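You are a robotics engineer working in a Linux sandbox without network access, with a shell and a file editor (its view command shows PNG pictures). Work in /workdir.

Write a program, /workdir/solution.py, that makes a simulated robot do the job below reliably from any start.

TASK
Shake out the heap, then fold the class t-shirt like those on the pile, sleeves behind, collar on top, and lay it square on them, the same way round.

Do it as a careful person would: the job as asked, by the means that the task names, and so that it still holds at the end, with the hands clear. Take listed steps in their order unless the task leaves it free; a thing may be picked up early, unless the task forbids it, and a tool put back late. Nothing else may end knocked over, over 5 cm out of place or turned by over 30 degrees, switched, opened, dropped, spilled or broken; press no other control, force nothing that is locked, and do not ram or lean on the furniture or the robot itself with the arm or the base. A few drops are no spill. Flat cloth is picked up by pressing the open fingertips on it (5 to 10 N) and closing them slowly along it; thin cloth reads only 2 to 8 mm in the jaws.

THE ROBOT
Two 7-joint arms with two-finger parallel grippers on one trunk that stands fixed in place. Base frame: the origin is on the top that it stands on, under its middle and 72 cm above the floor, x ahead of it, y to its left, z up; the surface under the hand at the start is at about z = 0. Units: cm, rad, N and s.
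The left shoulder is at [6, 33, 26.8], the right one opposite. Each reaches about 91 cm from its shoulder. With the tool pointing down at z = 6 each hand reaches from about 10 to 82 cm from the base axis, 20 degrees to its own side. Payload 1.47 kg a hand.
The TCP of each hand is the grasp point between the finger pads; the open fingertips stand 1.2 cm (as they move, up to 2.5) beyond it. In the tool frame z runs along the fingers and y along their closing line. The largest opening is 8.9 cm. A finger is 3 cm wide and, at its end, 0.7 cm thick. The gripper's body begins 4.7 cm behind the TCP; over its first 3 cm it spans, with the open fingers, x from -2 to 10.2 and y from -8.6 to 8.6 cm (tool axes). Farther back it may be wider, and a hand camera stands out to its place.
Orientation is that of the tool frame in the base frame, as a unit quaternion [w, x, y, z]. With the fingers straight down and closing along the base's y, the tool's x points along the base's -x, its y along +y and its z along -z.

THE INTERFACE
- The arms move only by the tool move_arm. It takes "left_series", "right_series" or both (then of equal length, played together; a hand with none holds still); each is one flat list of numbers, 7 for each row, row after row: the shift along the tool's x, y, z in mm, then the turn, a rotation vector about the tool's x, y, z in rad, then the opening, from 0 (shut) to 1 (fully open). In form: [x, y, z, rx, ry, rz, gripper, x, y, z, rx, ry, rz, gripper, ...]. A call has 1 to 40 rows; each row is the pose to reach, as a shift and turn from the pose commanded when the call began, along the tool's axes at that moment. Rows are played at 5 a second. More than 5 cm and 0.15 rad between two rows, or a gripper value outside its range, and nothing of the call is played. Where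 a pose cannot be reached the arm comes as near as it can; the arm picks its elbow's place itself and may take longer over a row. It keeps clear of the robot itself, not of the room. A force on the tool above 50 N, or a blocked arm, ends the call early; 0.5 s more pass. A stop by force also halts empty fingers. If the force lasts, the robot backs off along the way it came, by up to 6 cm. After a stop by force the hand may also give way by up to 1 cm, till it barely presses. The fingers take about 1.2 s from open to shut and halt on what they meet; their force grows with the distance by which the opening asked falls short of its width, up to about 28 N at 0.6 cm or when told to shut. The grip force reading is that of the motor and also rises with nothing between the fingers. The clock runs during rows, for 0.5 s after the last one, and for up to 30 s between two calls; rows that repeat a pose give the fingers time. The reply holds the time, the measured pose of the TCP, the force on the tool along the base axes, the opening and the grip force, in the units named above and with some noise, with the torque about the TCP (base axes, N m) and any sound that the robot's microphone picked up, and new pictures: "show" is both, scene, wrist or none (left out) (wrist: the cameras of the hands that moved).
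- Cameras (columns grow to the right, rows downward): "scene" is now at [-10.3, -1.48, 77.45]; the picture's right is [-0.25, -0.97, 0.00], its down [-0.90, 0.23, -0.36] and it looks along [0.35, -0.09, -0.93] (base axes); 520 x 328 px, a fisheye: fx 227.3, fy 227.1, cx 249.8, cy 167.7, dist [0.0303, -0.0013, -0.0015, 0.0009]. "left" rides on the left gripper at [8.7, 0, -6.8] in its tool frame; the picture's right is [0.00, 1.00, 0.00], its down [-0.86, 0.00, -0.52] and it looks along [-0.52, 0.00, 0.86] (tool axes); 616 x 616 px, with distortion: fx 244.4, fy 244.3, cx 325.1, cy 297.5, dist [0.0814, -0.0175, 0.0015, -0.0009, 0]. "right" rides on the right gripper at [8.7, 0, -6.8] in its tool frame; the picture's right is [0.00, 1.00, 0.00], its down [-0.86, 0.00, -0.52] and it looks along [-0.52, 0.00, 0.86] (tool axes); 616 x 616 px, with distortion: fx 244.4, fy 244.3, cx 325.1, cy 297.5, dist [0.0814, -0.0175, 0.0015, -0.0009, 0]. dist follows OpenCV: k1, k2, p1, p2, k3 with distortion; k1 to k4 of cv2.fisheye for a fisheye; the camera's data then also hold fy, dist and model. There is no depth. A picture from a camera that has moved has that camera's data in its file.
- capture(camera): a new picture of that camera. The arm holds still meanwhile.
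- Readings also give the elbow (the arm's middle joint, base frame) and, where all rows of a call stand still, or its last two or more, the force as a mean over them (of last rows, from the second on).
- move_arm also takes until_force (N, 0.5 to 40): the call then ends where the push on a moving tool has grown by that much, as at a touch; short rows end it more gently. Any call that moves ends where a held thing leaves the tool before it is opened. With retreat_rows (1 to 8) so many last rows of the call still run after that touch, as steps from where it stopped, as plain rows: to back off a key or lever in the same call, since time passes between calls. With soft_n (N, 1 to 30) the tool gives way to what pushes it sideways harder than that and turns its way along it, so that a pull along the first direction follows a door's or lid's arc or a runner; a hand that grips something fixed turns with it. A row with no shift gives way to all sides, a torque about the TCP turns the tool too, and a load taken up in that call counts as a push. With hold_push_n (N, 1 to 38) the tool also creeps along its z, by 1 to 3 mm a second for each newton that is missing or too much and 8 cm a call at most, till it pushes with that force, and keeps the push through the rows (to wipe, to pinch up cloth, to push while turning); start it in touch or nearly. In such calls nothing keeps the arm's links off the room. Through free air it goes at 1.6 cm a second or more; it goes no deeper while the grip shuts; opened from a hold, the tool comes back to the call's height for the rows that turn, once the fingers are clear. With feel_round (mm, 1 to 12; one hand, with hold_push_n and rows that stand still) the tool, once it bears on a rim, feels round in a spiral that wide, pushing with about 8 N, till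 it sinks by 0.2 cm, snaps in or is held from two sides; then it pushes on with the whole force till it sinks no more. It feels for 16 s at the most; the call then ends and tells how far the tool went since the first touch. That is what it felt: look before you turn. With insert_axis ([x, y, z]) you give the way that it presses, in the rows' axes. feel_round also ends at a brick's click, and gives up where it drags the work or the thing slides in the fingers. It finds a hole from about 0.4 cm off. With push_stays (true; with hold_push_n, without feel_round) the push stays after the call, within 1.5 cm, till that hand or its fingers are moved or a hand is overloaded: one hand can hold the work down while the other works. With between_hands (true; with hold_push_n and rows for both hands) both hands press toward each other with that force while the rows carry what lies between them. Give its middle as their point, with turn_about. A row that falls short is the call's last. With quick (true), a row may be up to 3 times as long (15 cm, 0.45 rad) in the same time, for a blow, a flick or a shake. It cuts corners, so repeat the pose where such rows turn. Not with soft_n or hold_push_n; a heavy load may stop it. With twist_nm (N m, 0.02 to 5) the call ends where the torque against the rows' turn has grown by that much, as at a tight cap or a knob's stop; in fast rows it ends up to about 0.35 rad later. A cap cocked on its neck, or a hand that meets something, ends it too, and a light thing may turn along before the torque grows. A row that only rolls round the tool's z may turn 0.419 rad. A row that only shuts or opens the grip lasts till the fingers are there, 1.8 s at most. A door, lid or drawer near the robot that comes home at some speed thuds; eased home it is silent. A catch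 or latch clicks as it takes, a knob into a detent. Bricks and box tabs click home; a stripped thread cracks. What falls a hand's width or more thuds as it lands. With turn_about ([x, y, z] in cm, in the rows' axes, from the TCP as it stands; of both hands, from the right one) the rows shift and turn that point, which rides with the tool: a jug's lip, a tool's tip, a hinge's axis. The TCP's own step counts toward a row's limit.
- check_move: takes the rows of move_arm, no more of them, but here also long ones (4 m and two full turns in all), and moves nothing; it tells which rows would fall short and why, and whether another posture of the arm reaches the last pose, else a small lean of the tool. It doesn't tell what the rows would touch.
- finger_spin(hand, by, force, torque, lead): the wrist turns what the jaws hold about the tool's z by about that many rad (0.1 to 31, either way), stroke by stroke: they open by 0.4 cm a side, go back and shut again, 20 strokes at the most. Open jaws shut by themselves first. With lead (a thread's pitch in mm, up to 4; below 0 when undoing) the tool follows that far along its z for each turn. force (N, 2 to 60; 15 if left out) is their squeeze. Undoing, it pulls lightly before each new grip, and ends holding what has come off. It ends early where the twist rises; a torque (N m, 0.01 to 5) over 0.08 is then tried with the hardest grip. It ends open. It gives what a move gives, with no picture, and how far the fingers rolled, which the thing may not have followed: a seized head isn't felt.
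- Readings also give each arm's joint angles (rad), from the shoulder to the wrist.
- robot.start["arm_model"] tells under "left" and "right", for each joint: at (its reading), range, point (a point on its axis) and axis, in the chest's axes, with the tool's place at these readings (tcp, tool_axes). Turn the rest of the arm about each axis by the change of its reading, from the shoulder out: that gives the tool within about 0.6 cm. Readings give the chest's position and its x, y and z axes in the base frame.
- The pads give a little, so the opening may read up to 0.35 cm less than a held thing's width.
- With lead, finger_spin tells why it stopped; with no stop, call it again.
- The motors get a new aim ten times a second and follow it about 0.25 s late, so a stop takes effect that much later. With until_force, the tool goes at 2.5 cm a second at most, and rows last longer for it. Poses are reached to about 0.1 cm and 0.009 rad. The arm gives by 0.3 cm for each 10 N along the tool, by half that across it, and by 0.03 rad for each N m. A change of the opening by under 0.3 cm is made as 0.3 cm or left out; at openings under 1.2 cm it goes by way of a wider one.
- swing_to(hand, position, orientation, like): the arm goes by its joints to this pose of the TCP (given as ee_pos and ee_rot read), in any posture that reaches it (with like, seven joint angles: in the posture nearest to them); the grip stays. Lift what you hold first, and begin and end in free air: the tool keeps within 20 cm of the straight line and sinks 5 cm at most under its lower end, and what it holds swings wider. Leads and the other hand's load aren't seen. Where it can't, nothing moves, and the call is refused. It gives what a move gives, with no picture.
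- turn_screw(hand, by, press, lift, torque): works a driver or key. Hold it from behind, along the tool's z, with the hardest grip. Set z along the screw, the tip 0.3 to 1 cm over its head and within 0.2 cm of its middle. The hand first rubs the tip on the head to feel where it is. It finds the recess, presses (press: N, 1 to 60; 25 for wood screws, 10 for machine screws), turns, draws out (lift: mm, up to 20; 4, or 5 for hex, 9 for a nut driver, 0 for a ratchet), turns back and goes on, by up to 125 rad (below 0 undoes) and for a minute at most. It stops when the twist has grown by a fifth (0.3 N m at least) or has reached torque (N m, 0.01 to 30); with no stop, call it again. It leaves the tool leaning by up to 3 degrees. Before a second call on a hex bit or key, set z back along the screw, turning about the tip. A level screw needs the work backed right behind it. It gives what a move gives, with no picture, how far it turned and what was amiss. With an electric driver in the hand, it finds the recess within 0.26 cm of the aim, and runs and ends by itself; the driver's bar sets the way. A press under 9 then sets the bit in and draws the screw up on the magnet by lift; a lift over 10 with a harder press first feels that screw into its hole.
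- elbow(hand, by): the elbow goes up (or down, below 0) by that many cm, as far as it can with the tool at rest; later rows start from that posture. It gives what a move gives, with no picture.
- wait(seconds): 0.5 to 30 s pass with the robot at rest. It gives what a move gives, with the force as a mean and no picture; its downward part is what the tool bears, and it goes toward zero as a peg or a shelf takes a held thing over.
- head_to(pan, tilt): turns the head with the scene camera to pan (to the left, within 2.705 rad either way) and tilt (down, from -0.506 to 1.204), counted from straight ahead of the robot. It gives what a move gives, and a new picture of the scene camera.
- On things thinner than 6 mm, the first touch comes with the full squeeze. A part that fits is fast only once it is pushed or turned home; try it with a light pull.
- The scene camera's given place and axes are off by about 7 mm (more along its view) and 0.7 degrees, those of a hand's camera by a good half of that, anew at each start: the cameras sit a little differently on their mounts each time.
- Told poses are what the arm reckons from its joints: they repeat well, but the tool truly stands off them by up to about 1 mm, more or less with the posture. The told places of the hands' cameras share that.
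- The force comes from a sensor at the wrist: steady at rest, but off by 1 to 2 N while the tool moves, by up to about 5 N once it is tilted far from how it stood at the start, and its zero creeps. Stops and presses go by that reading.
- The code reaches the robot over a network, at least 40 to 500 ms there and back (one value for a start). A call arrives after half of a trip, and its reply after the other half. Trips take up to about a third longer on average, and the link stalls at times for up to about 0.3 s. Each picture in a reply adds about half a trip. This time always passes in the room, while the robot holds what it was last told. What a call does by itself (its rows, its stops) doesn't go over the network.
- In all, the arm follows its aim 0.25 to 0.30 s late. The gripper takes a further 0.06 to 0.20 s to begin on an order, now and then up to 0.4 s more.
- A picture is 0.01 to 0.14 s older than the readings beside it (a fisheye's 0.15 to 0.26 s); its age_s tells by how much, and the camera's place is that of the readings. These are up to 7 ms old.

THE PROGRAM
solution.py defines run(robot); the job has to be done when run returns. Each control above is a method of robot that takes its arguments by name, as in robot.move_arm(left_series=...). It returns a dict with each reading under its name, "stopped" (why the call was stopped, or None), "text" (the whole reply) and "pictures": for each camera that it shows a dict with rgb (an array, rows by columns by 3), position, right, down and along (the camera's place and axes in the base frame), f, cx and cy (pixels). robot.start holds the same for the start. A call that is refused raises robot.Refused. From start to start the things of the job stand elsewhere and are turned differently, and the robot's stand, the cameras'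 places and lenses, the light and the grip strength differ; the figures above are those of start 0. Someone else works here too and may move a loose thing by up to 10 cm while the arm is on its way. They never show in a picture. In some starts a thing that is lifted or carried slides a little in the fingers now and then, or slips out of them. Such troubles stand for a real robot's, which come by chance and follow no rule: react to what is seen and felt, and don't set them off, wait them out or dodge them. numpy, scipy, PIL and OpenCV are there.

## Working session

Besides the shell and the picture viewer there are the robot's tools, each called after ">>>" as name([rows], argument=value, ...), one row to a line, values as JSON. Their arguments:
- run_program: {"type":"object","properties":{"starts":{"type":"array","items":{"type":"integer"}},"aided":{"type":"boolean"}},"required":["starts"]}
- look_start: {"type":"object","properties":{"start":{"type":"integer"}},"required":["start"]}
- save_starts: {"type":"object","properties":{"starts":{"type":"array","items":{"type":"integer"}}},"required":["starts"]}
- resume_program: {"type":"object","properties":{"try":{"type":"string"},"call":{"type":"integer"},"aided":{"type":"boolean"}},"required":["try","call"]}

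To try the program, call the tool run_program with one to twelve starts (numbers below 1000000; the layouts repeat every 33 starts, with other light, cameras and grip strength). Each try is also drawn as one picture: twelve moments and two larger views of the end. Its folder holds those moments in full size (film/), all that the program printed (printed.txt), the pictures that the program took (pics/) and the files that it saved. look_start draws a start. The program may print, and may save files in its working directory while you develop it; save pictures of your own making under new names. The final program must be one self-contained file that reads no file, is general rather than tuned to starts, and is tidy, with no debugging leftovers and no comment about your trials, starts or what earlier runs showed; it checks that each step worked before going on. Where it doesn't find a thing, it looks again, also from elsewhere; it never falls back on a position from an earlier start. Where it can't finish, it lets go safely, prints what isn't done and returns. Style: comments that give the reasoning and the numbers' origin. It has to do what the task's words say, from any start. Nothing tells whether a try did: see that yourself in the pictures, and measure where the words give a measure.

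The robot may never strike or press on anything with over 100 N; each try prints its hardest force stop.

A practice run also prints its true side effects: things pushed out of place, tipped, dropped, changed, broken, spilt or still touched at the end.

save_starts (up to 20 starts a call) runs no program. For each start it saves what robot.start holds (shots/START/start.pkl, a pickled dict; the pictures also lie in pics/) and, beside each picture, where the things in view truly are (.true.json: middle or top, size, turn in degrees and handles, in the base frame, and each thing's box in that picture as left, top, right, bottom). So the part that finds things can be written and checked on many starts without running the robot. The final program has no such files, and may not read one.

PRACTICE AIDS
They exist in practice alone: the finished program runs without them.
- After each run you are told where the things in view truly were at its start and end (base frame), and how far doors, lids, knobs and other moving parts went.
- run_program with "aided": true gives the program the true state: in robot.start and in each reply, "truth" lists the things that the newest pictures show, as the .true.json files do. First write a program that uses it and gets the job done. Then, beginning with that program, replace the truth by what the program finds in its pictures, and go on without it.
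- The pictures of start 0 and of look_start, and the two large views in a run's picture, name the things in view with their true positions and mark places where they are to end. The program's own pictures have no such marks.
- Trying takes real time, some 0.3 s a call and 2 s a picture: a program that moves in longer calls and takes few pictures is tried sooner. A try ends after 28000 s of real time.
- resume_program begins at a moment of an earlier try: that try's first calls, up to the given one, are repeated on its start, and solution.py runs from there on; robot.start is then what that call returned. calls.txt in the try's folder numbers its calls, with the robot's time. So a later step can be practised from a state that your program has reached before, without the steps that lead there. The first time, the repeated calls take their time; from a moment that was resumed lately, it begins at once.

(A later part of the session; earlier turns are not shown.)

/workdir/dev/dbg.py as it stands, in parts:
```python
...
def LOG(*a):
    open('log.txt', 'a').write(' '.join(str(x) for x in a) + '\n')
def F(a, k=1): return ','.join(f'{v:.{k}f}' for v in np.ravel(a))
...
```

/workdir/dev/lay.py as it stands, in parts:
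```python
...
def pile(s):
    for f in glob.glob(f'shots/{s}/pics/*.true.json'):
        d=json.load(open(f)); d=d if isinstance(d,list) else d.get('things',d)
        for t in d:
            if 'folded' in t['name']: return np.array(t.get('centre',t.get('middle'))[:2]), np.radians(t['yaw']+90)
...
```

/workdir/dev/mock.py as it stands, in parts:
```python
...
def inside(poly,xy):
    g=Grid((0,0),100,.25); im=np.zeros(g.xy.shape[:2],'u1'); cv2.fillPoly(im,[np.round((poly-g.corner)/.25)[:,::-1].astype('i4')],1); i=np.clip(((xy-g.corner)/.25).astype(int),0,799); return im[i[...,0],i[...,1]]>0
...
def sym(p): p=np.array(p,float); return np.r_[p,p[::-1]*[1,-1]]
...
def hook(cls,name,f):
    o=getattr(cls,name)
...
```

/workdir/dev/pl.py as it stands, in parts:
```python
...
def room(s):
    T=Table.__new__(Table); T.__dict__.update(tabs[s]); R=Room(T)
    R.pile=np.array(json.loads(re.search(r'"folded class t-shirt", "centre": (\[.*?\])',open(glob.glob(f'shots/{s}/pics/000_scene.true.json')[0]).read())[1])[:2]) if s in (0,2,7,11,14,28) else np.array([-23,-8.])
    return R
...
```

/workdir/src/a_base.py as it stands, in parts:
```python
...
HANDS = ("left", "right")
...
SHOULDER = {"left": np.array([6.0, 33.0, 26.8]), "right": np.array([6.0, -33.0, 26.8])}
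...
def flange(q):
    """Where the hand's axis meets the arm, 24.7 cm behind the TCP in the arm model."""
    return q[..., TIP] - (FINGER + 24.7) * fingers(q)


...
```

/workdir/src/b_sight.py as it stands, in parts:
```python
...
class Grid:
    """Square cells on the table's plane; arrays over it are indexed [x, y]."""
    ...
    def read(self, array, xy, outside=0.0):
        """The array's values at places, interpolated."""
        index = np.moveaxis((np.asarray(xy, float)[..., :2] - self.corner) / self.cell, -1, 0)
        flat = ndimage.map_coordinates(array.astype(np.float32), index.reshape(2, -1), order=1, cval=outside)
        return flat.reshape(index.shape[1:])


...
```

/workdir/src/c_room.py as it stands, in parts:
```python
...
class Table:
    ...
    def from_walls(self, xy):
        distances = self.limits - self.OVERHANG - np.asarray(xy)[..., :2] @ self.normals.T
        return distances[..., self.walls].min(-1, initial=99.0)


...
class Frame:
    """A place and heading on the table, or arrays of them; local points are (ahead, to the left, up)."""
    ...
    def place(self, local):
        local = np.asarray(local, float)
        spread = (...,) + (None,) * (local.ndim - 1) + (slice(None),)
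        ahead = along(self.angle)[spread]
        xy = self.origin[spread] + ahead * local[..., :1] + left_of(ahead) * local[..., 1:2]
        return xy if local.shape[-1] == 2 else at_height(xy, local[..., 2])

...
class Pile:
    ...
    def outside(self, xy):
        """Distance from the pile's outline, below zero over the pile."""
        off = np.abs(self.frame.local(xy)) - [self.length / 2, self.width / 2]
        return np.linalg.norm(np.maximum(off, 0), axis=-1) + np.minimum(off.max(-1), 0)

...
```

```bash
            elif abs(aside) < 4 and abs(wrap(packet.angle - gate.angle)) < 0.3:
                frames = [packet, Frame(gate.place([-6, 0]), gate.angle), station]
            else:
                frames = [packet, mouth]
            self.push(frames, length, width)
            packet, length, width = self.see_packet(frames[-1])
        return packet, length, width

    def put_on_pile(self, packet, length, width):
        """Lifts the packet by the corners of its open end and lays it on the pile as one turns a page."""
        pile = self.room.pile
        inset = HEM_SHORT if STYLE["sling"] == "along" else 2.2
        hang, front = length - inset, length / 2 - inset
        high = pile.height + hang + 3.5
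        target = Frame(pile.frame.origin, packet.angle + wrap(pile.frame.angle + np.pi - packet.angle))
        lift = [(front, ON_PACKET), (front, 6), (front, 13), (front, 20)]
        shares = np.linspace(0, 1, 7)
        lay = np.c_[length / 2 - shares * (hang + 0.5 - SLACK), pile.height + 2 + (hang - 2.5) * (1 - shares ** 1.4)]
        options, costs = [], []
        for side in (1, -1):
            for turns in self.sling_turns():
                for first, last in [(a, b) for a in (0.0, 0.3) for b in (-0.5, 0.0, 0.5)]:
                    start = packet.ways(self.holds(lift, width, side, turns, first))
                    end = target.ways(self.holds(np.vstack([(length / 2, high), lay]), width, side, turns, last * np.r_[0, shares]))
                    for h in HANDS:
                        end[h] = changed(end[h], turn=start[h][0, TURN] + target.angle - packet.angle)
                    ways = joined(start, swing(at_row(start, -1), at_row(end, 0)), at_row(end, slice(1, None)))
                    options.append({h: facing(h, way) for h, way in ways.items()})
                    costs.append(first + 0.7 * (last + 0.5))
        _, ways, room = self.choose(options, costs, from_pinch(16), enough=1.5, tries=8)
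        if room < -2:
            raise Setback("there is no room to lift the packet onto the pile")
        self.slung = ways
        self.pinch(at_row(ways, 0), 4.5)
        self.move(at_row(ways, slice(1, 9)), step=3, show="both")
        self.move(at_row(ways, slice(9, None)), step=2.5, show="both")
        self.move({h: self.where(h) - pose(1.2 * UP) for h in HANDS}, until_force=4)
        self.let_go(*HANDS, span=4.5)
''')

open('dev/dbg.py','w').write('''
# ---- development only
import time, pickle, sys, os
_T0 = time.time(); _N = [0]; LIMIT = [1e9]
class Overtime(BaseException): pass
def LOG(*a):
    open('log.txt', 'a').write(' '.join(str(x) for x in a) + '\\n')
def F(a, k=1): return ','.join(f'{v:.{k}f}' for v in np.ravel(a))
def who(n=2, skip=('go', 'play', 'call', 'move', '_logged', 'who', 'wrapper')):
    fr = sys._getframe(1); names = []
    while fr and len(names) < n:
        if fr.f_code.co_name not in skip and fr.f_code.co_name[0] not in '_<': names.append(fr.f_code.co_name)
        fr = fr.f_back
    return '<'.join(names)
_call = Arms.call
def _logged(self, name, **kw):
    if time.time() - _T0 > LIMIT[0]: raise Overtime()
    l = _call(self, name, **kw); _N[0] += 1
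    LOG(f"{_N[0]} [{time.time()-_T0:.0f} t={l['t']:.1f} c={time.process_time():.0f}] {who()} " + ' '.join(f"{h[0].upper()} {F(self.where(h)[:6])} w{l[h+'_grip_width']} F{l[h+'_wrist_force'][2]:.0f} q{F(l[h+'_joint angles'])}" for h in HANDS), (l.get('stopped') or '')[:150], ' '.join(x[:200] for x in l['text'].split('\\n') if 'short' in x))
    return l
Arms.call = _logged
def truth(r, tag=''):
    T = [t for t in r.get('truth', []) if 'teal' in t['name']]
    if not T: return None
    T = T[0]; LOG(f"   truth {tag} own {T['own_corners']} neck {T['neck']} open {T['lies_open']} top {T['top_z']} corners {T['corners']}"); return T
def ident(robot):
    for s in range(33):
        d = pickle.load(open(f'/workdir/shots/{s}/start.pkl', 'rb'))
        if np.allclose(d['left_ee_pos'], robot.start['left_ee_pos'], atol=.1) and np.allclose(d['right_ee_pos'], robot.start['right_ee_pos'], atol=.1): return s
_V = [0]
def snap(view, tag, marks=(), half=32):
    c = view.colours; g = np.exp(c[..., 2]); im = np.clip(np.stack([g * np.exp(c[..., 1]), g, g * np.exp(c[..., 0])], -1) * 1.15, 0, 255).astype('u1')
    im[~view.seen] = 40
    if hasattr(view, 'mask'):
        im[view.mask & ~ndimage.binary_erosion(view.mask)] = (255, 255, 0)
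        if view.area(view.mask) < 600 and max(box(view.points)[2:]) < 30: half = 20
    im = np.ascontiguousarray(im)
    for m in marks:
        i = (np.asarray(m)[:2] - view.grid.corner) / view.grid.cell; cv2.circle(im, (int(i[1]), int(i[0])), 1, (0, 0, 255), -1)
    n = im.shape[0] // 2; k = min(n, int(half / view.grid.cell)); im = im[n - k:n + k, n - k:n + k][::-1, ::-1]
    _V[0] += 1; cv2.imwrite(f'v{_V[0]:02d}_{tag}.png', im)
def after(cls, name, f):
    o = getattr(cls, name)
    def wrapper(self, *a, **k):
        r = o(self, *a, **k); f(self, r, *a); return r
    setattr(cls, name, wrapper)
def _looked(self, view, *a):
    if view is None: LOG('   nothing seen'); return
    T = truth(self.shot, 'look')
    snap(view, f'{_N[0]}' + who(1)[:9], T['own_corners'] + [T['neck']] if T else ())
after(Eyes, 'look', _looked)
def _picture(self, camera):
    self.shot = self.robot.capture(camera=camera); _N[0] += 1; return self.shot['pictures'][camera]
Arms.picture = _picture
def _chosen(self, r, *a):
    lean = max(np.linalg.norm(w[0, LEAN]) for w in r[1].values())
    if who(1) not in ('let_go', 'measure_pile') and (r[2] < .9 or who(1) in ('fold_over', 'push', 'put_on_pile')): LOG('   room', who(1), ''.join(h[0] for h in r[1]), r[0], round(float(r[2]), 1), 'lean0', F(lean, 2))
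after(Hands, 'choose', _chosen)
after(Hands, 'find_way', lambda self, r, *a: r[1] > 1.2 and LOG('   lack', ''.join(h[0] for h in r[0]), F(r[1])))
def _flat(self, r, view, edge):
    f, l, w = squared(view.points, edge, .08, .5); a, b = edges(f.local(view.points), np.linspace(.05, .85, 9) * l)
    LOG('   flat' if r else '   notflat', F([l, w]), 'area', round(view.area(view.mask)), 'print', round(view.area(view.orange() & view.mask)), F(b, 0), F(-a, 0))
after(Layer, 'lies_flat', _flat)
after(Piler, 'see_packet', lambda self, r, f: LOG('   packet', F(r[0].origin), F(np.degrees(wrap(r[0].angle)), 0), F(r[1:]), 'off', F(f.local(r[0].origin)), F(np.degrees(wrap(r[0].angle - f.angle)), 0)))
after(Piler, 'find_station', lambda self, r, *a: LOG('   station', F(r.origin), F(np.degrees(wrap(r.angle)), 0)))
after(Piler, 'pinch', lambda self, r, *a: who(1) in ('fold_over', 'put_on_pile') and LOG('   held', F([self.width(h) for h in HANDS if h in self.holding], 2)))
def guarded(f):
    def run(robot):
        import traceback
        try: f(robot)
        except Overtime: LOG('OVERTIME')
        except Exception: LOG(traceback.format_exc())
    return run
def end_view(j, tag='end'):
    pile = j.room.pile
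    hand, q, _ = j.viewpoint(pile.frame.origin + 14 * along(np.arange(12) * np.pi / 6), HANDS, level=3.0)
    pic = j.photograph(hand, q); snap(View([(pic, ())], pile.frame.origin, 7.5, half=20, cell=.125), tag, pile.frame.place(outline(22.9, 18.9)))
    T = truth(j.shot, 'end')
    if T: LOG('END corners', F(pile.frame.local(T['corners'])), 'neck', F(pile.frame.local(T['neck'])), 'top', T['top_z'])
def keep(j):
    pickle.dump({k: (v if k != 'room' else None) for k, v in dict(table=vars(j.room.table), pile=(j.room.pile.frame.origin, j.room.pile.frame.angle, j.room.pile.length, j.room.pile.width, j.room.pile.height), area=j.last_seen, zone=j.zone).items()}, open('state.pkl', 'wb'))
''')
open('dev/e12.py','w').write('''
@guarded
def run(robot):
    j = Piler(robot); sid = ident(robot); order = [1, 3, 4, 5, 9, 12, 13, 15, 6, 8, 10, 0]; k = order.index(sid) if sid in order else 0
    STYLE.update(half=('along', 'across')[k % 3 == 2], sling=('along', 'across')[k % 2], push=(4, 7)[k // 2 % 2])
    if 'VAR' in globals(): STYLE.update(VAR)
    j.survey(); p = j.room.pile
    LOG('pile', F(p.frame.origin), F(np.degrees(p.frame.angle)), F([p.length, p.width, p.height]), *STYLE.values())
    j.plan_opening(); j.plan_laying()
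    LOG('final', *[f'{s}: {F(f.origin)} {F(np.degrees(wrap(f.angle)), 0)}' for s, f in j.laying.items()])
    j.call('head_to', pan=0 if j.zone[0] > 0 else -2.7, tilt=1.2); LIMIT[0] = 2100
    for attempt in range(6):
        try:
            flat = j.lay_flat(j.look(j.last_seen, level=2.0)); break
        except Setback as e:
            LOG('SETBACK', e); j.let_go(*j.holding, rise=3); j.last_seen = j.zone + patch(-25, 25, 25)
    else: return
    keep(j); LOG('FLAT'); LIMIT[0] = 1e9
    view = j.fold_sides(*flat); LOG('strip', F(squared(view.points, flat[1])[1:]))
    view, frame = j.fold_in_half(view, flat[1])
    frame, length, width = squared(view.points, frame); LOG('PACKET', F([length, width])); keep(j)
    j.call('head_to', pan=2.2 if j.zone[0] > 0 else .7, tilt=1.2)
    packet = j.tow(Frame(frame.place([length / 2, 0]), frame.angle), length, width); LOG('STATION'); keep(j)
    j.put_on_pile(*packet)
    end_view(j)
''')
E
cat > dev/mock.py <<'E'
import sys,pickle,os,json,re,glob,time
# mock.py layout [pile x,y,deg] [k=v ...]: the geometry of a run, with cloth that does what it should
S=int(sys.argv[1]); tag=sys.argv[1]; os.makedirs(f'/tmp/mock{tag}',exist_ok=True)
code=open('/workdir/solution.py').read(); os.chdir(f'/tmp/mock{tag}'); os.system('rm -f *')
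exec(code)
VAR=dict(a.split('=') for a in sys.argv[2:] if '=' in a)
tabs=pickle.load(open('/workdir/dev/tabs.pkl','rb'))
for f in glob.glob('/workdir/runs/0*/state.pkl'):
    n=int(f.split('start')[1].split('/')[0])%33
    if n not in tabs: tabs[n]=pickle.load(open(f,'rb'))['table']
for n in (8,9): tabs.setdefault(n,tabs[13])
PILES={1:(-26.7,-18,-47),3:(-20,-16.3,-70),4:(-18.4,-13.7,-25),5:(-19.7,-14.2,-74),6:(-24.7,-9.8,-30),8:(-22.3,-9.5,-12),9:(-20.2,-7.3,-39),10:(-23.4,-3.1,-66),12:(-19.3,-10.6,-15),13:(-21.6,-9.3,-33),15:(-16.3,-10.3,-51)}
for f in glob.glob(f'/workdir/shots/{S}/pics/*.true.json'):
    for t in json.load(open(f))['things']:
        if 'folded' in t['name']: PILES[S]=(*t.get('centre',t.get('middle'))[:2],t['yaw']+90)
famA=S in (0,2,7,11,14,28)
P=PILES.get(S,(-23,-8,-45)); P=[eval(a) for a in sys.argv[2:] if ',' in a][0] if any(',' in a for a in sys.argv[2:]) else P
PF=Frame(P[:2],np.radians(P[2]))
CL=[np.array([43,-38.] if famA else [20,2.])+along(np.arange(12)*np.pi/6)*[9,11]]
def inside(poly,xy):
    g=Grid((0,0),100,.25); im=np.zeros(g.xy.shape[:2],'u1'); cv2.fillPoly(im,[np.round((poly-g.corner)/.25)[:,::-1].astype('i4')],1); i=np.clip(((xy-g.corner)/.25).astype(int),0,799); return im[i[...,0],i[...,1]]>0
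class Rob:
    class Refused(Exception): pass
    def __init__(s):
        s.start=pickle.load(open(f'/workdir/shots/{S}/start.pkl','rb')); s.now=dict(s.start); s.a=Arms(s); s.turn={h:s.a.where(h)[TURN] for h in HANDS}; s.t0=time.process_time(); s.T=0
    def reply(s,dt): s.T+=dt; s.now=dict(s.now,t=s.T+time.process_time()-s.t0,stopped=None,text=''); return s.now
    def move_arm(s,show=None,quick=False,**k):
        s.a.now=s.now; s.now=dict(s.now)
        for h in HANDS:
            if h+'_series' not in k: continue
            rows=np.reshape(k[h+'_series'],(-1,7)); p,ax=s.a.measured(h); lim=3 if quick else 1
            d=np.diff(np.r_[np.zeros((1,7)),rows],axis=0); assert np.linalg.norm(d[:,:3],axis=1).max()<=50*lim and len(rows)<=40
            prev=Rotation.identity()
            for r in rows:
                R=Rotation.from_rotvec(r[3:6]); assert (prev.inv()*R).magnitude()<=.15*lim,(prev.inv()*R).magnitude(); prev=R
                A=ax@R.as_matrix(); lean=unit(A[:2,2])*np.arccos(min(1,-A[2,2])); up=Rotation.from_rotvec(at_height(left_of(lean),0)).as_matrix()@A
                s.turn[h]+=wrap(heading(up[:,0])-s.turn[h]); q=p+ax@r[:3]/10; b=bearing(h,q-24.7*A[:,2])
                if abs(s.turn[h]-b)>3.05 and s.T>4: LOG('!! roll',h,s.turn[h]-b)
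            x,y,z,w=Rotation.from_matrix(A).as_quat(); s.now[h+'_ee_pos']=list(q); s.now[h+'_ee_rot']=[w,x,y,z]; s.now[h+'_grip_width']=round(max(rows[-1,6]*8.9,.4),1)
            s.now[h+'_joint angles']=[0]*6+[(s.turn[h]-b)*SIDES[h]]
        return s.reply(len(rows)*.2+.8)
    def check_move(s,**k): return {'text':'every row is in reach','every row is in reach':1}
    def swing_to(s,**k): return s.reply(1)
    def wait(s,seconds): return s.reply(seconds)
    def head_to(s,**k): return s.reply(2)
    def capture(s,camera):
        t=time.process_time()
        s.a.now=s.now; p,ax=s.a.measured(camera); pic=dict(s.start['pictures'][camera]); pic.update(position=p+ax@[8.7,0,-6.8],right=ax@[0,1,0],down=ax@unit([-.86,0,-.52]),along=ax@unit([-.52,0,.86]),dist=[0]*5)
        v,u=np.mgrid[:616,:616].astype('f4'); rays=pic['along']+((u-pic['cx'])/pic['f'])[...,None]*pic['right']+((v-pic['cy'])/pic['fy'])[...,None]*pic['down']
        hit=lambda z:(pic['position']+rays*((z-pic['position'][2])/np.minimum(rays[...,2:],-.05)))[...,:2]
        im=np.zeros((616,616,3),'u1')+np.array([190,150,85],'u1'); im[inside(CL[0],hit(.8))]=(45,100,80)
        l=PF.local(hit(5.8)); im[(abs(l[...,0])<10.9)&(abs(l[...,1])<9)]=(45,100,80); im[(abs(l[...,0]+5)<3)&(abs(l[...,1])<4)]=(210,130,40)
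        pic['rgb']=im; s.t0+=time.process_time()-t; return dict(s.reply(.4),pictures={camera:pic})
def sym(p): p=np.array(p,float); return np.r_[p,p[::-1]*[1,-1]]
def tinit(self,v): self.__dict__.update(tabs[S])
Table.__init__=tinit
Eyes.cloth_on_table=lambda self,s:[Grid(CL[0].mean(0),8,1).xy.reshape(-1,2)[::2],PF.place(patch(-11,11,9)).repeat(9,0)]
def hook(cls,name,f):
    o=getattr(cls,name)
    def wrapper(self,*a,**k): f(self,*a,**k); return o(self,*a,**k)
    setattr(cls,name,wrapper)
def put(p): CL[0]=p
hook(Opener,'draw_out',lambda j,h,w:put(j.drawing[h].place(sym([(-5,1),(5,7),(30,2)]))))
cnt=[0]
def sp(j):
    cnt[0]+=1; CL[0]=j.spreading[0].place(sym([(-1,15),(18,15),(24,22),(27,20)]) if cnt[0]>1 else np.array([(1,8),(22,22),(27,20),(27,-20),(22,-22)]))
hook(Opener,'spread',sp)
T=sym([(-1,5),(3,15),(7,23),(15,20),(15,15.3),(40,15.3)])
def lk(j,expected,*a,**k):
    if who(1)=='lay_by_hem':
        f=min(j.laying.values(),key=lambda f:np.abs(f.place(SHIRT)-expected).sum()); put(f.place(T)); lk.f=f; lk.n=0
    if who(1)=='fold_sides':
        lk.n+=1; put(lk.f.place(np.clip(T,[-9,-9.4],[99,99 if lk.n==1 else 9.4])))
    if who(1)=='fold_in_half': put(lk.f.place(np.clip(T,[-9,-9.4],[20.5,9.4])))
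_who=who
def who(n=2): return _who(n,('go','play','call','move','_logged','who','wrapper','lk'))
hook(Eyes,'look',lk)
hook(Piler,'push',lambda j,frames,*a:put(frames[-1].place(sym([(-10.7,9.4),(10.7,9.4)]))))
if 'face' in VAR:
    _l=Layer.lay_by_hem; _o=View.orange
    def lay(j,view,*a): view.orange=lambda:view.mask; return _l(j,view,*a)
    Layer.lay_by_hem=lay
ident=lambda r:S
run(Rob())
E
cat > dev/mocks.sh <<'E'
cd /workdir; export OMP_NUM_THREADS=1 OPENBLAS_NUM_THREADS=1; echo "$@" | tr ' ' '\n' | xargs -P2 -I{} sh -c "python3 dev/mock.py {} $MV"
for s in "$@"; do echo "== $s $(grep -v '^[0-9]' /tmp/mock$s/log.txt | grep -v '^pile\|^laid\|packet.*off\|^None\|File\|Traceback\|held\|   flat\|^FLAT\|^strip\|^PACKET\|^STATION' | tr -s ' ' | tr '\n' ';' | sed 's/room //g; s/lean0 //g; s/fold_over/f/g' | cut -c1-${W:-620}) $(grep '^[0-9]' /tmp/mock$s/log.txt | tail -1 | cut -c1-40)"; done
E
cat src/*.py dev/dbg.py dev/e12.py > solution.py; time bash dev/mocks.sh 1 4
```

```text
== 1 final 1: 19.7,-24.5 78 -1: 42.3,9.8 -129; f lr 0 1.5 0.00; f rl 16 1.4 0.00; f lr 8 1.4 0.20; station -17.3,4.6 141; push l 1 0.8 0.00; push l 0 -1.1 0.00; put_on_pile lr 38 1.5 0.20; 104 [15 t=240.8 c=16] follow<travel L -1
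== 4 final 1: 18.2,-15.0 45 -1: 43.7,15.1 -123; f lr 0 1.2 0.00; f rl 18 0.6 0.24; f lr 15 1.4 0.10; station -14.4,6.3 153; push r 2 0.4 0.00; push l 0 -1.5 0.00; put_on_pile lr 38 1.4 0.20; 103 [17 t=247.6 c=17] follow<travel L -1
real	0m17.791s
user	0m32.104s
sys	0m1.145s
```

```bash
cd /workdir; cat >> dev/mock.py <<'E'
if 'J' in globals():
    H=300; g=Grid((0,0) if famA else (8,-2),62,124/H); t=J.room.table; im=np.full(g.xy.shape[:2]+(3,),60,'u1')
    im[t.inside(g.xy)>0]=(110,170,210); im[t.from_walls(g.xy)+3<0]=(200,200,200); im[J.room.pile.outside(g.xy)<0]=(80,130,30)
    PX=lambda p:tuple(int(v) for v in ((np.asarray(p)[:2]-g.corner)/g.cell)[::-1])
    for h in HANDS: cv2.circle(im,PX(SHOULDER[h]),int(6.5/g.cell),(255,255,255),-1)
    cv2.circle(im,PX((0,0)),int(4.3/g.cell),(0,0,0),-1)
    poly=lambda p,c,cl=True:cv2.polylines(im,[np.array([PX(q) for q in p])],cl,c,1)
    poly(PF.place([(0,0),(11,0)]),(0,0,0))
    for s,f in J.laying.items(): poly(f.place(T),(255,0,0) if s>0 else (0,0,255))
    poly(J.spreading[0].place(sym([(-1,15),(18,15),(24,22),(27,20)])),(0,255,255))
    for w in PUSH:
        for q in w[::3]: poly(Frame(q[:2],q[3]).place(sym([(-10.7,9.4),(10.7,9.4)])),(0,90,0))
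    if hasattr(J,'slung'):
        for h,w in J.slung.items():
            for q in w: poly([q[:2],flange(q)[:2]],(255,0,255) if h=='left' else (255,255,255))
    im=np.ascontiguousarray(im[::-1,::-1]); cv2.putText(im,tag,(2,14),0,.5,(0,0,255),2); cv2.imwrite('plan.png',im)
E
python3 - <<'E'
s=open('/workdir/dev/mock.py').read()
s=s.replace("ident=lambda r:S\n","""ident=lambda r:S
PUSH=[]
hook(Eyes,'survey',lambda j:globals().__setitem__('J',j))
after(Hands,'choose',lambda j,r,*a:who(1)=='push' and PUSH.extend(r[1].values()))
after(Room,'best_frame',lambda j,r,*a:LOG('bf',F(r[1])))
""")
open('/workdir/dev/mock.py','w').write(s)
E
cat >> dev/mocks.sh <<'E'
python3 - "$@" <<'P'
import sys,cv2,numpy as np,os
ims=[cv2.imread(f'/tmp/mock{s}/plan.png') for s in sys.argv[1:] if os.path.exists(f'/tmp/mock{s}/plan.png')]; N=min(5,len(ims)); ims+=[ims[0]*0]*(-len(ims)%N)
cv2.imwrite('v/a.jpg',np.vstack([np.hstack(ims[i:i+N]) for i in range(0,len(ims),N)]))
P
E
time bash dev/mocks.sh 1 3 4 5 6 8 9 10 12 13 15 0 2 7 28
```

```text
== 1 bf 2.9;bf 2.2;bf 4.0;bf 4.0;bf 0.6;bf 2.5;final 1: 19.7,-24.5 78 -1: 42.3,9.8 -129; f lr 0 1.5 0.00; f rl 16 1.4 0.00; f lr 8 1.4 0.20;bf 2.5; station -17.3,4.6 141; push l 1 0.8 0.00; push l 0 -1.1 0.00; put_on_pile lr 38 1.5 0.20; 104 [14 t=240.0 c=15] follow<travel L -1
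== 3 bf 3.6;bf 2.9;bf 4.0;bf 4.0;bf 2.2;bf 3.6;final 1: 17.6,-16.3 39 -1: 43.9,13.1 -126; f lr 0 1.2 0.00; f rl 16 1.3 0.01; f lr 8 1.4 0.20;bf 2.3; station -40.0,-22.9 114; push l 1 1.5 0.00; push r 2 -7.5 0.00; def wrapper(self,*a,**k): f(self,*a,**k); return o(self,*a,**k); ~^^^^^^^^^^^^^;Setback: there is no to push the packet along;; 88 [11 t=203.3 c=12] follow<travel L 16.
== 4 bf 2.8;bf 2.8;bf 4.0;bf 4.0;bf 2.2;bf 3.4;final 1: 18.2,-15.0 45 -1: 43.7,15.1 -123; f lr 0 1.2 0.00; f rl 18 0.6 0.24; f lr 15 1.4 0.10;bf 1.5; station -14.4,6.3 153; push r 2 0.4 0.00; push l 0 -1.5 0.00; put_on_pile lr 38 1.4 0.20; 103 [11 t=243.0 c=12] follow<travel L -1
== 5 bf 3.4;bf 2.8;bf 4.0;bf 4.0;bf 2.7;bf 3.5;final 1: 17.5,-15.1 42 -1: 44.5,13.9 -126; f lr 0 1.2 0.00; f rl 18 1.0 0.15; f lr 8 1.4 0.20;bf 2.4; station -39.7,-22.2 114; push l 1 1.5 0.00; push l 1 -7.1 0.00; def wrapper(self,*a,**k): f(self,*a,**k); return o(self,*a,**k); ~^^^^^^^^^^^^^;Setback: there is no to push the packet along;; 88 [12 t=204.6 c=13] follow<travel L 16.
== 6 bf 1.3;bf 1.5;bf 4.0;bf 4.0;bf -0.2;bf 1.6;final 1: 16.2,-15.0 45 -1: 39.1,13.7 -123; f lr 0 1.5 0.03; f rl 16 1.4 0.02; f lr 15 1.4 0.10;bf 2.3; station -18.1,11.6 141; push r 2 0.7 0.00; push l 1 1.1 0.00; put_on_pile lr 26 1.5 0.20; 108 [11 t=251.4 c=12] follow<travel L -1
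== 8 bf 3.0;bf 2.7;bf 4.0;bf 4.0;bf 2.1;bf 2.9;final 1: 17.5,-15.7 42 -1: 42.5,15.1 -123; f lr 0 1.2 0.00; f lr 10 0.7 0.23; f rl 16 1.3 0.20;bf 1.1; station -11.7,10.5 141; push r 2 0.3 0.00; push l 0 0.8 0.00; put_on_pile lr 38 1.4 0.11; 100 [12 t=229.5 c=12] follow<travel L -1
== 9 bf 3.0;bf 2.7;bf 4.0;bf 4.0;bf 2.1;bf 2.9;final 1: 17.5,-15.7 42 -1: 42.5,15.1 -123; f lr 0 1.2 0.00; f lr 10 0.7 0.23; f rl 16 1.4 0.20;bf 2.5; station -22.8,-36.7 102; push r 2 0.3 0.00; push l 0 -4.2 0.00; def wrapper(self,*a,**k): f(self,*a,**k); return o(self,*a,**k); ~^^^^^^^^^^^^^;Setback: there is no to push the packet along;; 82 [10 t=187.8 c=10] follow<travel L 29.
== 10 bf 0.2;bf 1.3;bf 4.0;bf 4.0;bf -1.5;bf -1.0;final 1: 14.8,25.1 -69 -1: 41.1,21.7 -123; lay_by_hem lr 6 0.8 0.11; f lr 8 0.3 0.13; f lr 2 0.2 0.14; f rl 24 1.2 0.20;bf 2.5; station -22.0,-29.7 108; push l 1 1.5 0.00; push r 2 0.2 0.00; put_on_pile lr 27 -1.0 0.60; 105 [14 t=251.9 c=14] follow<travel L -2
== 12 bf 2.4;bf 2.5;bf 4.0;bf 4.0;bf 1.8;bf 2.9;final 1: 17.0,-15.0 45 -1: 42.5,15.1 -123; f lr 0 1.2 0.00; f rl 16 1.4 0.03; f lr 15 1.4 0.10;bf 1.5; station -11.3,10.8 144; push r 2 -0.1 0.00; push l 1 0.7 0.00; put_on_pile lr 32 1.0 0.12; 107 [12 t=253.1 c=12] follow<travel L -1
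== 13 bf 3.0;bf 2.7;bf 4.0;bf 4.0;bf 2.1;bf 2.9;final 1: 17.5,-15.7 42 -1: 42.5,15.1 -123; f lr 0 1.2 0.00; f rl 18 0.9 0.18; f lr 8 1.4 0.20;bf 2.5; station -23.0,-37.3 102; push l 1 0.6 0.00; push l 1 -4.8 0.00; def wrapper(self,*a,**k): f(self,*a,**k); return o(self,*a,**k); ~^^^^^^^^^^^^^;Setback: there is no to push the packet along;; 82 [10 t=195.9 c=11] follow<travel L 16.
== 15 bf 2.8;bf 2.1;bf 4.0;bf 4.0;bf 1.3;bf 2.6;final 1: 18.2,-15.8 45 -1: 42.5,14.5 -123; f lr 0 1.2 0.00; f rl 18 0.6 0.24; f rl 16 1.3 0.20;bf 2.4; station -34.9,-19.7 129; push r 2 -0.4 0.00; push l 1 -8.4 0.00; def wrapper(self,*a,**k): f(self,*a,**k); return o(self,*a,**k); ~^^^^^^^^^^^^^;Setback: there is no to push the packet along;; 85 [10 t=198.9 c=10] follow<travel L 29.
== 0 bf -0.9;bf -1.4;bf 4.0;bf 4.0;bf -1.8;bf -6.5;final 1: -50.3,11.4 -6 -1: -56.4,-1.0 45; lay_by_hem lr 6 -5.4 0.21;SETBACK there is no to lift the shirt by its hem; lay_by_hem lr 6 -4.9 0.35;SETBACK there is no to lift the shirt by its hem; lay_by_hem lr 6 -3.5 0.34;SETBACK there is no to lift the shirt by its hem; lay_by_hem lr 6 -3.5 0.34;SETBACK there is no to lift the shirt by its hem; lay_by_hem lr 6 -3.5 0.34;SETBACK there is no to lift the shirt by its hem; lay_by_hem lr 6 -3.5 0.34;SETBACK there is no to lift the shirt by its hem; 62 [10 t=125.0 c=11] follow<travel L -5.
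== 2 bf -1.3;bf -1.6;bf 4.0;bf 4.0;bf -2.1;bf -6.4;final 1: -48.7,12.7 -9 -1: -55.0,0.2 45; lay_by_hem lr 4 -5.4 0.13;SETBACK there is no to lift the shirt by its hem; lay_by_hem lr 6 -4.9 0.36;SETBACK there is no to lift the shirt by its hem; lay_by_hem lr 6 -3.9 0.27;SETBACK there is no to lift the shirt by its hem; lay_by_hem lr 6 -3.9 0.27;SETBACK there is no to lift the shirt by its hem; lay_by_hem lr 6 -3.9 0.27;SETBACK there is no to lift the shirt by its hem; lay_by_hem lr 6 -3.9 0.27;SETBACK there is no to lift the shirt by its hem; 62 [11 t=125.4 c=11] follow<travel L -5.
== 7 bf -0.9;bf -1.6;bf 4.0;bf 4.0;bf -2.1;bf -6.4;final 1: -48.7,12.7 -9 -1: -55.0,0.2 45; lay_by_hem lr 4 -5.4 0.13;SETBACK there is no to lift the shirt by its hem; lay_by_hem lr 6 -5.4 0.34;SETBACK there is no to lift the shirt by its hem; lay_by_hem lr 6 -3.9 0.27;SETBACK there is no to lift the shirt by its hem; lay_by_hem lr 6 -3.9 0.27;SETBACK there is no to lift the shirt by its hem; lay_by_hem lr 6 -3.9 0.27;SETBACK there is no to lift the shirt by its hem; lay_by_hem lr 6 -3.9 0.27;SETBACK there is no to lift the shirt by its hem; 62 [11 t=126.1 c=11] follow<travel L -5.
== 28 bf -0.9;bf -1.6;bf 4.0;bf 4.0;bf -2.1;bf -6.5;final 1: -48.7,12.7 -9 -1: -56.4,-1.0 45; lay_by_hem lr 6 -5.2 0.29;SETBACK there is no to lift the shirt by its hem; lay_by_hem lr 6 -4.9 0.36;SETBACK there is no to lift the shirt by its hem; lay_by_hem lr 6 -3.9 0.27;SETBACK there is no to lift the shirt by its hem; lay_by_hem lr 6 -3.9 0.27;SETBACK there is no to lift the shirt by its hem; lay_by_hem lr 6 -3.9 0.27;SETBACK there is no to lift the shirt by its hem; lay_by_hem lr 6 -3.9 0.27;SETBACK there is no to lift the shirt by its hem; 62 [11 t=126.2 c=11] follow<travel L -5.
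real	1m35.109s
user	2m57.171s
sys	0m6.056s
```

```bash
cd /workdir; ls; ls src dev; wc src/*.py dev/*.py; cat src/a_base.py src/b_sight.py
```

```text
dev
old
pics
runs
shots
solution.py
src
start0
state
v
dev:
base0.py
cam.py
dbg.py
e10.py
e11.py
e12.py
e7.py
e8.py
e9.py
kin.py
lay.py
lg.sh
mock.py
mocks.sh
mont.py
pl.py
pl2.py
sheet.py
sw.py
t1.py
t2.py
t3.py
t4.py
t5.py
tabs.pkl
top.py
tops.py
vs.py

src:
a_base.py
b_sight.py
c_room.py
d_hands.py
e_eyes.py
f_open.py
g_lay.py
h_fold.py
i_pile.py
   193   1041   7889 src/a_base.py
   104    560   4876 src/b_sight.py
   299   2196  17058 src/c_room.py
   225   1527  12051 src/d_hands.py
   136    866   7664 src/e_eyes.py
   201   1430  11650 src/f_open.py
    96    728   5558 src/g_lay.py
    65    534   3916 src/h_fold.py
   123    872   7298 src/i_pile.py
    64    254   3678 dev/base0.py
    23     51   1091 dev/cam.py
    81    616   5173 dev/dbg.py
   100   1187   7878 dev/e10.py
    84    967   6118 dev/e11.py
    25    163   1445 dev/e12.py
    75    700   5111 dev/e7.py
    45    409   3024 dev/e8.py
    72    747   5195 dev/e9.py
    34     88   1616 dev/kin.py
    23     99   1570 dev/lay.py
   104    388   7109 dev/mock.py
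     9     41    592 dev/mont.py
    33    135   1960 dev/pl.py
    18    128   1598 dev/pl2.py
    18     45    852 dev/sheet.py
    27     88   1655 dev/sw.py
    14     32    680 dev/t1.py
    24     51   1159 dev/t2.py
    25     74   1448 dev/t3.py
    11     35    658 dev/t4.py
     6     34    561 dev/t5.py
    15     60   1178 dev/top.py
    12     34    584 dev/tops.py
    10     53    663 dev/vs.py
  2394  16233 140556 total
import numpy as np
import cv2
from scipy import ndimage, optimize
from scipy.spatial.transform import Rotation

UP = np.array([0.0, 0.0, 1.0])
HANDS = ("left", "right")
OTHER = {"left": "right", "right": "left"}
SIDES = {"left": 1, "right": -1}
SHOULDER = {"left": np.array([6.0, 33.0, 26.8]), "right": np.array([6.0, -33.0, 26.8])}
MAX_OPENING = 8.9
QUARTERS = np.arange(4) * np.pi / 2


def unit(v):
    v = np.asarray(v, float)
    return v / (np.linalg.norm(v, axis=-1, keepdims=True) + 1e-12)


def wrap(angle):
    return (angle + np.pi) % (2 * np.pi) - np.pi


def heading(v):
    v = np.asarray(v, float)
    return np.arctan2(v[..., 1], v[..., 0])


def along(angle):
    return np.stack([np.cos(angle), np.sin(angle)], -1)


def left_of(v):
    v = np.asarray(v, float)
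    return np.stack([-v[..., 1], v[..., 0]], -1)


def at_height(xy, z):
    xy = np.asarray(xy, float)[..., :2]
    return np.concatenate([xy, np.broadcast_to(np.asarray(z, float)[..., None], xy.shape[:-1] + (1,))], -1)


# ---------------------------------------------------------------- cameras

def project(pic, points):
    """Pixels of base-frame points, and whether the picture shows them."""
    d = np.asarray(points, float) - pic["position"]
    x, y, z = d @ pic["right"], d @ pic["down"], d @ pic["along"]
    k = pic["dist"]
    if pic["model"] == "fisheye":
        r = np.hypot(x, y) + 1e-9
        angle = np.arctan2(r, z)
        bent = angle * np.polyval([k[3], k[2], k[1], k[0], 1.0], angle ** 2)
        u, v = x / r * bent, y / r * bent
        seen = angle < 1.05  # the lens goes black a little beyond this
    else:
        a, b = x / np.maximum(z, 1e-3), y / np.maximum(z, 1e-3)
        r2 = a * a + b * b
        gain = np.polyval([k[4], k[1], k[0], 1.0], r2)
        u = a * gain + 2 * k[2] * a * b + k[3] * (r2 + 2 * a * a)
        v = b * gain + k[2] * (r2 + 2 * b * b) + 2 * k[3] * a * b
        seen = (z > 0.1) & (r2 < 3.2)  # the picture's corners; beyond, the polynomial turns back
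    px = np.stack([pic["f"] * u + pic["cx"], pic["fy"] * v + pic["cy"]], -1)
    rows, cols = pic["rgb"].shape[:2]
    seen &= (px[..., 0] > 1) & (px[..., 0] < cols - 2) & (px[..., 1] > 1) & (px[..., 1] < rows - 2)
    return px, seen


# ---------------------------------------------------------------- poses

# A pose is seven numbers: the fingertips' place (z is that of their lowest edge), the heading of the
# hand's camera side, the lean (the way the fingertips are swung out, in rad) and the opening in cm.
# A way is an array of poses.
TIP, Z, TURN, LEAN, OPENING = slice(0, 3), 2, 3, slice(4, 6), 6
FINGER = 2.7  # from the TCP to the ends of the nearly shut fingers


def pose(tip=(0.0, 0.0, 0.0), turn=0.0, lean=(0.0, 0.0), opening=0.0):
    parts = [np.asarray(tip, float), np.asarray(turn, float)[..., None],
             np.asarray(lean, float), np.asarray(opening, float)[..., None]]
    shape = np.broadcast_shapes(*(part.shape[:-1] for part in parts))
    return np.concatenate([np.broadcast_to(part, shape + part.shape[-1:]) for part in parts], -1)


def changed(q, **parts):
    return pose(**{"tip": q[..., TIP], "turn": q[..., TURN], "lean": q[..., LEAN], "opening": q[..., OPENING], **parts})


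def resampled(way, times):
    """The way's poses at fractional row numbers."""
    return np.stack([np.interp(times, np.arange(len(way)), column) for column in np.transpose(way)], -1)


def finer(way, parts):
    return resampled(way, np.arange((len(way) - 1) * parts + 1) / parts)


def fingers(q):
    """The way the fingers point."""
    tilt = np.linalg.norm(q[..., LEAN], axis=-1)
    return at_height(unit(q[..., LEAN]) * np.sin(tilt)[..., None], -np.cos(tilt))


def tool_frame(q):
    """The TCP and the tool's axes; a leaning finger, 3 by 0.7 cm at its end, stands on an edge."""
    x = at_height(along(q[..., TURN]), 0)
    upright = np.stack([x, np.cross(x, UP), np.broadcast_to(-UP, x.shape)], -1)
    tilt = Rotation.from_rotvec(at_height(-left_of(q[..., LEAN]), 0).reshape(-1, 3)).as_matrix()
    axes = tilt.reshape(upright.shape) @ upright
    edge = np.abs(axes[..., 2, :2]) @ [[1.5], [0.7]]
    return q[..., TIP] - FINGER * axes[..., 2] + UP * edge, axes


def flange(q):
    """Where the hand's axis meets the arm, 24.7 cm behind the TCP in the arm model."""
    return q[..., TIP] - (FINGER + 24.7) * fingers(q)


def bearing(hand, p):
    return heading(np.asarray(p, float)[..., :2] - SHOULDER[hand][:2])


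def roll(hand, q):
    """The last joint's angle: it reads zero with the camera facing away from the shoulder."""
    return q[..., TURN] - bearing(hand, flange(q))


def facing(hand, way):
    """The way with whole turns added to its headings, so that the last joint stays in mid-range."""
    rolls = roll(hand, way)
    middle = (rolls.max(-1, keepdims=True) + rolls.min(-1, keepdims=True)) / 2
    return changed(way, turn=way[..., TURN] + wrap(middle) - middle)


class Arms:
    """Moves the hands through poses given in the base frame."""

    def __init__(self, robot):
        self.robot, self.now = robot, robot.start
        self.asked = {h: self.now[h + "_grip_width"] for h in HANDS}

    def call(self, name, **arguments):
        self.now = getattr(self.robot, name)(**arguments)
        return self.now

    def width(self, hand):
        return self.now[hand + "_grip_width"]

    def measured(self, hand):
        w, x, y, z = self.now[hand + "_ee_rot"]
        return np.array(self.now[hand + "_ee_pos"], float), Rotation.from_quat([x, y, z, w]).as_matrix()

    def where(self, hand):
        p, axes = self.measured(hand)
        lean = unit(axes[:2, 2]) * np.arccos(np.clip(-axes[2, 2], -1, 1))
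        upright = Rotation.from_rotvec(at_height(left_of(lean), 0)).as_matrix() @ axes
        q = pose(p, heading(upright[:, 0]), lean, self.asked[hand])
        q[TIP] += p - tool_frame(q)[0]
        # The last joint tells which of the headings a full turn apart the wrist is really at.
        q[TURN] += 2 * np.pi * np.round((self.now[hand + "_joint angles"][6] * SIDES[hand] - roll(hand, q)) / (2 * np.pi))
        return q

    def series(self, rows):
        """Rows of poses as move_arm takes them."""
        series = {}
        for hand, way in rows.items():
            (p, axes), (places, turned) = self.measured(hand), tool_frame(way)
            numbers = np.c_[10 * (places - p) @ axes, Rotation.from_matrix(axes.T @ turned).as_rotvec(),
                            np.clip(way[:, OPENING] / MAX_OPENING, 0, 1)]
            series[hand + "_series"] = numbers.round(4).ravel().tolist()
        return series

    def play(self, rows, **options):
        """Sends rows as they are; False where the robot stopped."""
        rows = {h: np.array(way) for h, way in rows.items()}
        for first in range(0, max(map(len, rows.values())), 40):
            part = {h: way[first:first + 40] for h, way in rows.items()}
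            self.asked.update({h: way[-1, OPENING] for h, way in part.items()})
            if self.call("move_arm", **self.series(part), **options)["stopped"]:
                return False
        return True

    def go(self, ways, step=4.3, **options):
        """Plays the hands' ways together, at most step cm a row and within move_arm's limits."""
        ways = {h: np.vstack([self.where(h), way]) for h, way in ways.items()}
        legs = np.diff(list(ways.values()), axis=1)
        turns = np.linalg.norm(legs[..., TURN:OPENING], axis=-1) / (0.4 if options.get("quick") else 0.135)
        counts = np.ceil(np.maximum(np.linalg.norm(legs[..., TIP], axis=-1) / step, turns).max(0) + 1e-6)
        times = np.concatenate([leg + np.arange(1, count + 1) / count for leg, count in enumerate(counts)])
        return self.play({h: resampled(way, times) for h, way in ways.items()}, **options)

    def picture(self, camera):
        return self.robot.capture(camera=camera)["pictures"][camera]


# ---------------------------------------------------------------- seeing from above

class Grid:
    """Square cells on the table's plane; arrays over it are indexed [x, y]."""

    def __init__(self, middle, half, cell):
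        self.cell, self.corner = cell, np.asarray(middle, float)[:2] - half
        steps = np.arange(0, 2 * half, cell)
        self.xy = self.corner + np.stack(np.meshgrid(steps, steps, indexing="ij"), -1)

    def read(self, array, xy, outside=0.0):
        """The array's values at places, interpolated."""
        index = np.moveaxis((np.asarray(xy, float)[..., :2] - self.corner) / self.cell, -1, 0)
        flat = ndimage.map_coordinates(array.astype(np.float32), index.reshape(2, -1), order=1, cval=outside)
        return flat.reshape(index.shape[1:])


def log_colours(pic, points):
    """log(R/G), log(B/G) and log(G) where the points show; the ratios hardly change with the light."""
    px, seen = project(pic, points)
    px = np.where(seen[..., None], px, 0).astype(np.float32)
    smooth = cv2.GaussianBlur(pic["rgb"].astype(np.float32), (0, 0), 0.7)
    r, g, b = np.moveaxis(np.log(cv2.remap(smooth, px[..., 0], px[..., 1], cv2.INTER_LINEAR) + 3), -1, 0)
    return np.stack([r - g, b - g, g], -1), seen


def behind(eye, points, balls):
    """Which points the balls (x, y, z, radius) hide from the eye."""
    rays = unit(points - eye).astype(np.float32)
    hidden = np.zeros(rays.shape[:-1], bool)
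    for ball in balls:
        distance = np.linalg.norm(ball[:3] - eye)
        if distance > ball[3]:
            hidden |= rays @ ((ball[:3] - eye) / distance) > np.sqrt(1 - (ball[3] / distance) ** 2)
    return hidden


class View:
    """The cloth around a place as seen from above, put together from pictures."""

    def __init__(self, sights, middle, height=0.5, half=34.0, cell=0.25, pile=None):
        """sights: (picture, balls that stand in its way), the best first."""
        self.grid = Grid(middle, half, cell)
        points = at_height(self.grid.xy, height)
        self.colours, self.seen = np.zeros(points.shape, np.float32), np.zeros(points.shape[:2], bool)
        for pic, balls in sights:
            colours, seen = log_colours(pic, points)
            seen &= ~behind(pic["position"], points, balls) & ~self.seen
            if pile:
                seen &= ~pile.hides(pic["position"], points)
            if pic["model"] != "fisheye":
                # The fingertips reach up to 25 rows below the middle of a hand camera's picture.
                seen &= project(pic, points)[0][..., 1] < pic["cy"] + 20
            self.colours[seen] = colours[seen]
            self.seen |= seen
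        self.teal = self.seen & is_cloth(self.colours)

    def pieces(self, allowed=True):
        """The pieces of cloth larger than a palm, their prints included."""
        labels, _ = ndimage.label(ndimage.binary_opening(self.teal & allowed))
        large = [k for k, cells in enumerate(np.bincount(labels.ravel())) if k and cells * self.grid.cell ** 2 > 60]
        return [ndimage.binary_fill_holes((labels == k) | (self.orange() & hull(labels == k))) for k in large]

    def orange(self):
        """The print is redder and much less blue than the table's wood."""
        wood = np.median(self.colours[self.seen & ~self.teal & ndimage.binary_dilation(self.teal, iterations=24)], 0)
        off = self.colours - wood
        return ndimage.binary_opening(self.seen & (off[..., 0] > 0.1) & (off[..., 1] < -0.2) & (off[..., 2] > -0.65))

    def area(self, mask):
        return np.count_nonzero(mask) * self.grid.cell ** 2


def hull(mask):
    filled = np.zeros(mask.shape, np.uint8)
    if mask.any():
        cv2.fillConvexPoly(filled, cv2.convexHull(cv2.findNonZero(mask.astype(np.uint8))), 1)
    return filled > 0


def corner(points, outward):
    """The cloth's last point in a direction, and the way out through it."""
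    depth = points @ unit(outward)
    ends = points[depth > depth.max() - 0.4]
    tip = ends[np.linalg.norm(ends - points[np.argmax(depth)], axis=1) < 4].mean(0)
    return tip, unit(tip - points[np.linalg.norm(points - tip, axis=1) < 4].mean(0))


def farthest(points, place):
    return corner(points, points[np.argmax(np.linalg.norm(points - place[:2], axis=1))] - place[:2])


def box(points):
    """Middle, heading of the long side, length and width of the least rectangle round points."""
    middle, sides, degrees = cv2.minAreaRect(points.astype(np.float32))
    return np.array(middle), np.radians(degrees + 90 * (sides[1] > sides[0])), max(sides), min(sides)


def edges(points, stations):
    """The least and the greatest second coordinate of points at these first coordinates."""
    rows = [points[np.abs(points[:, 0] - station) < 0.6, 1] for station in stations]
    return np.transpose([(row.min(), row.max()) if len(row) else (np.nan, np.nan) for row in rows])
```

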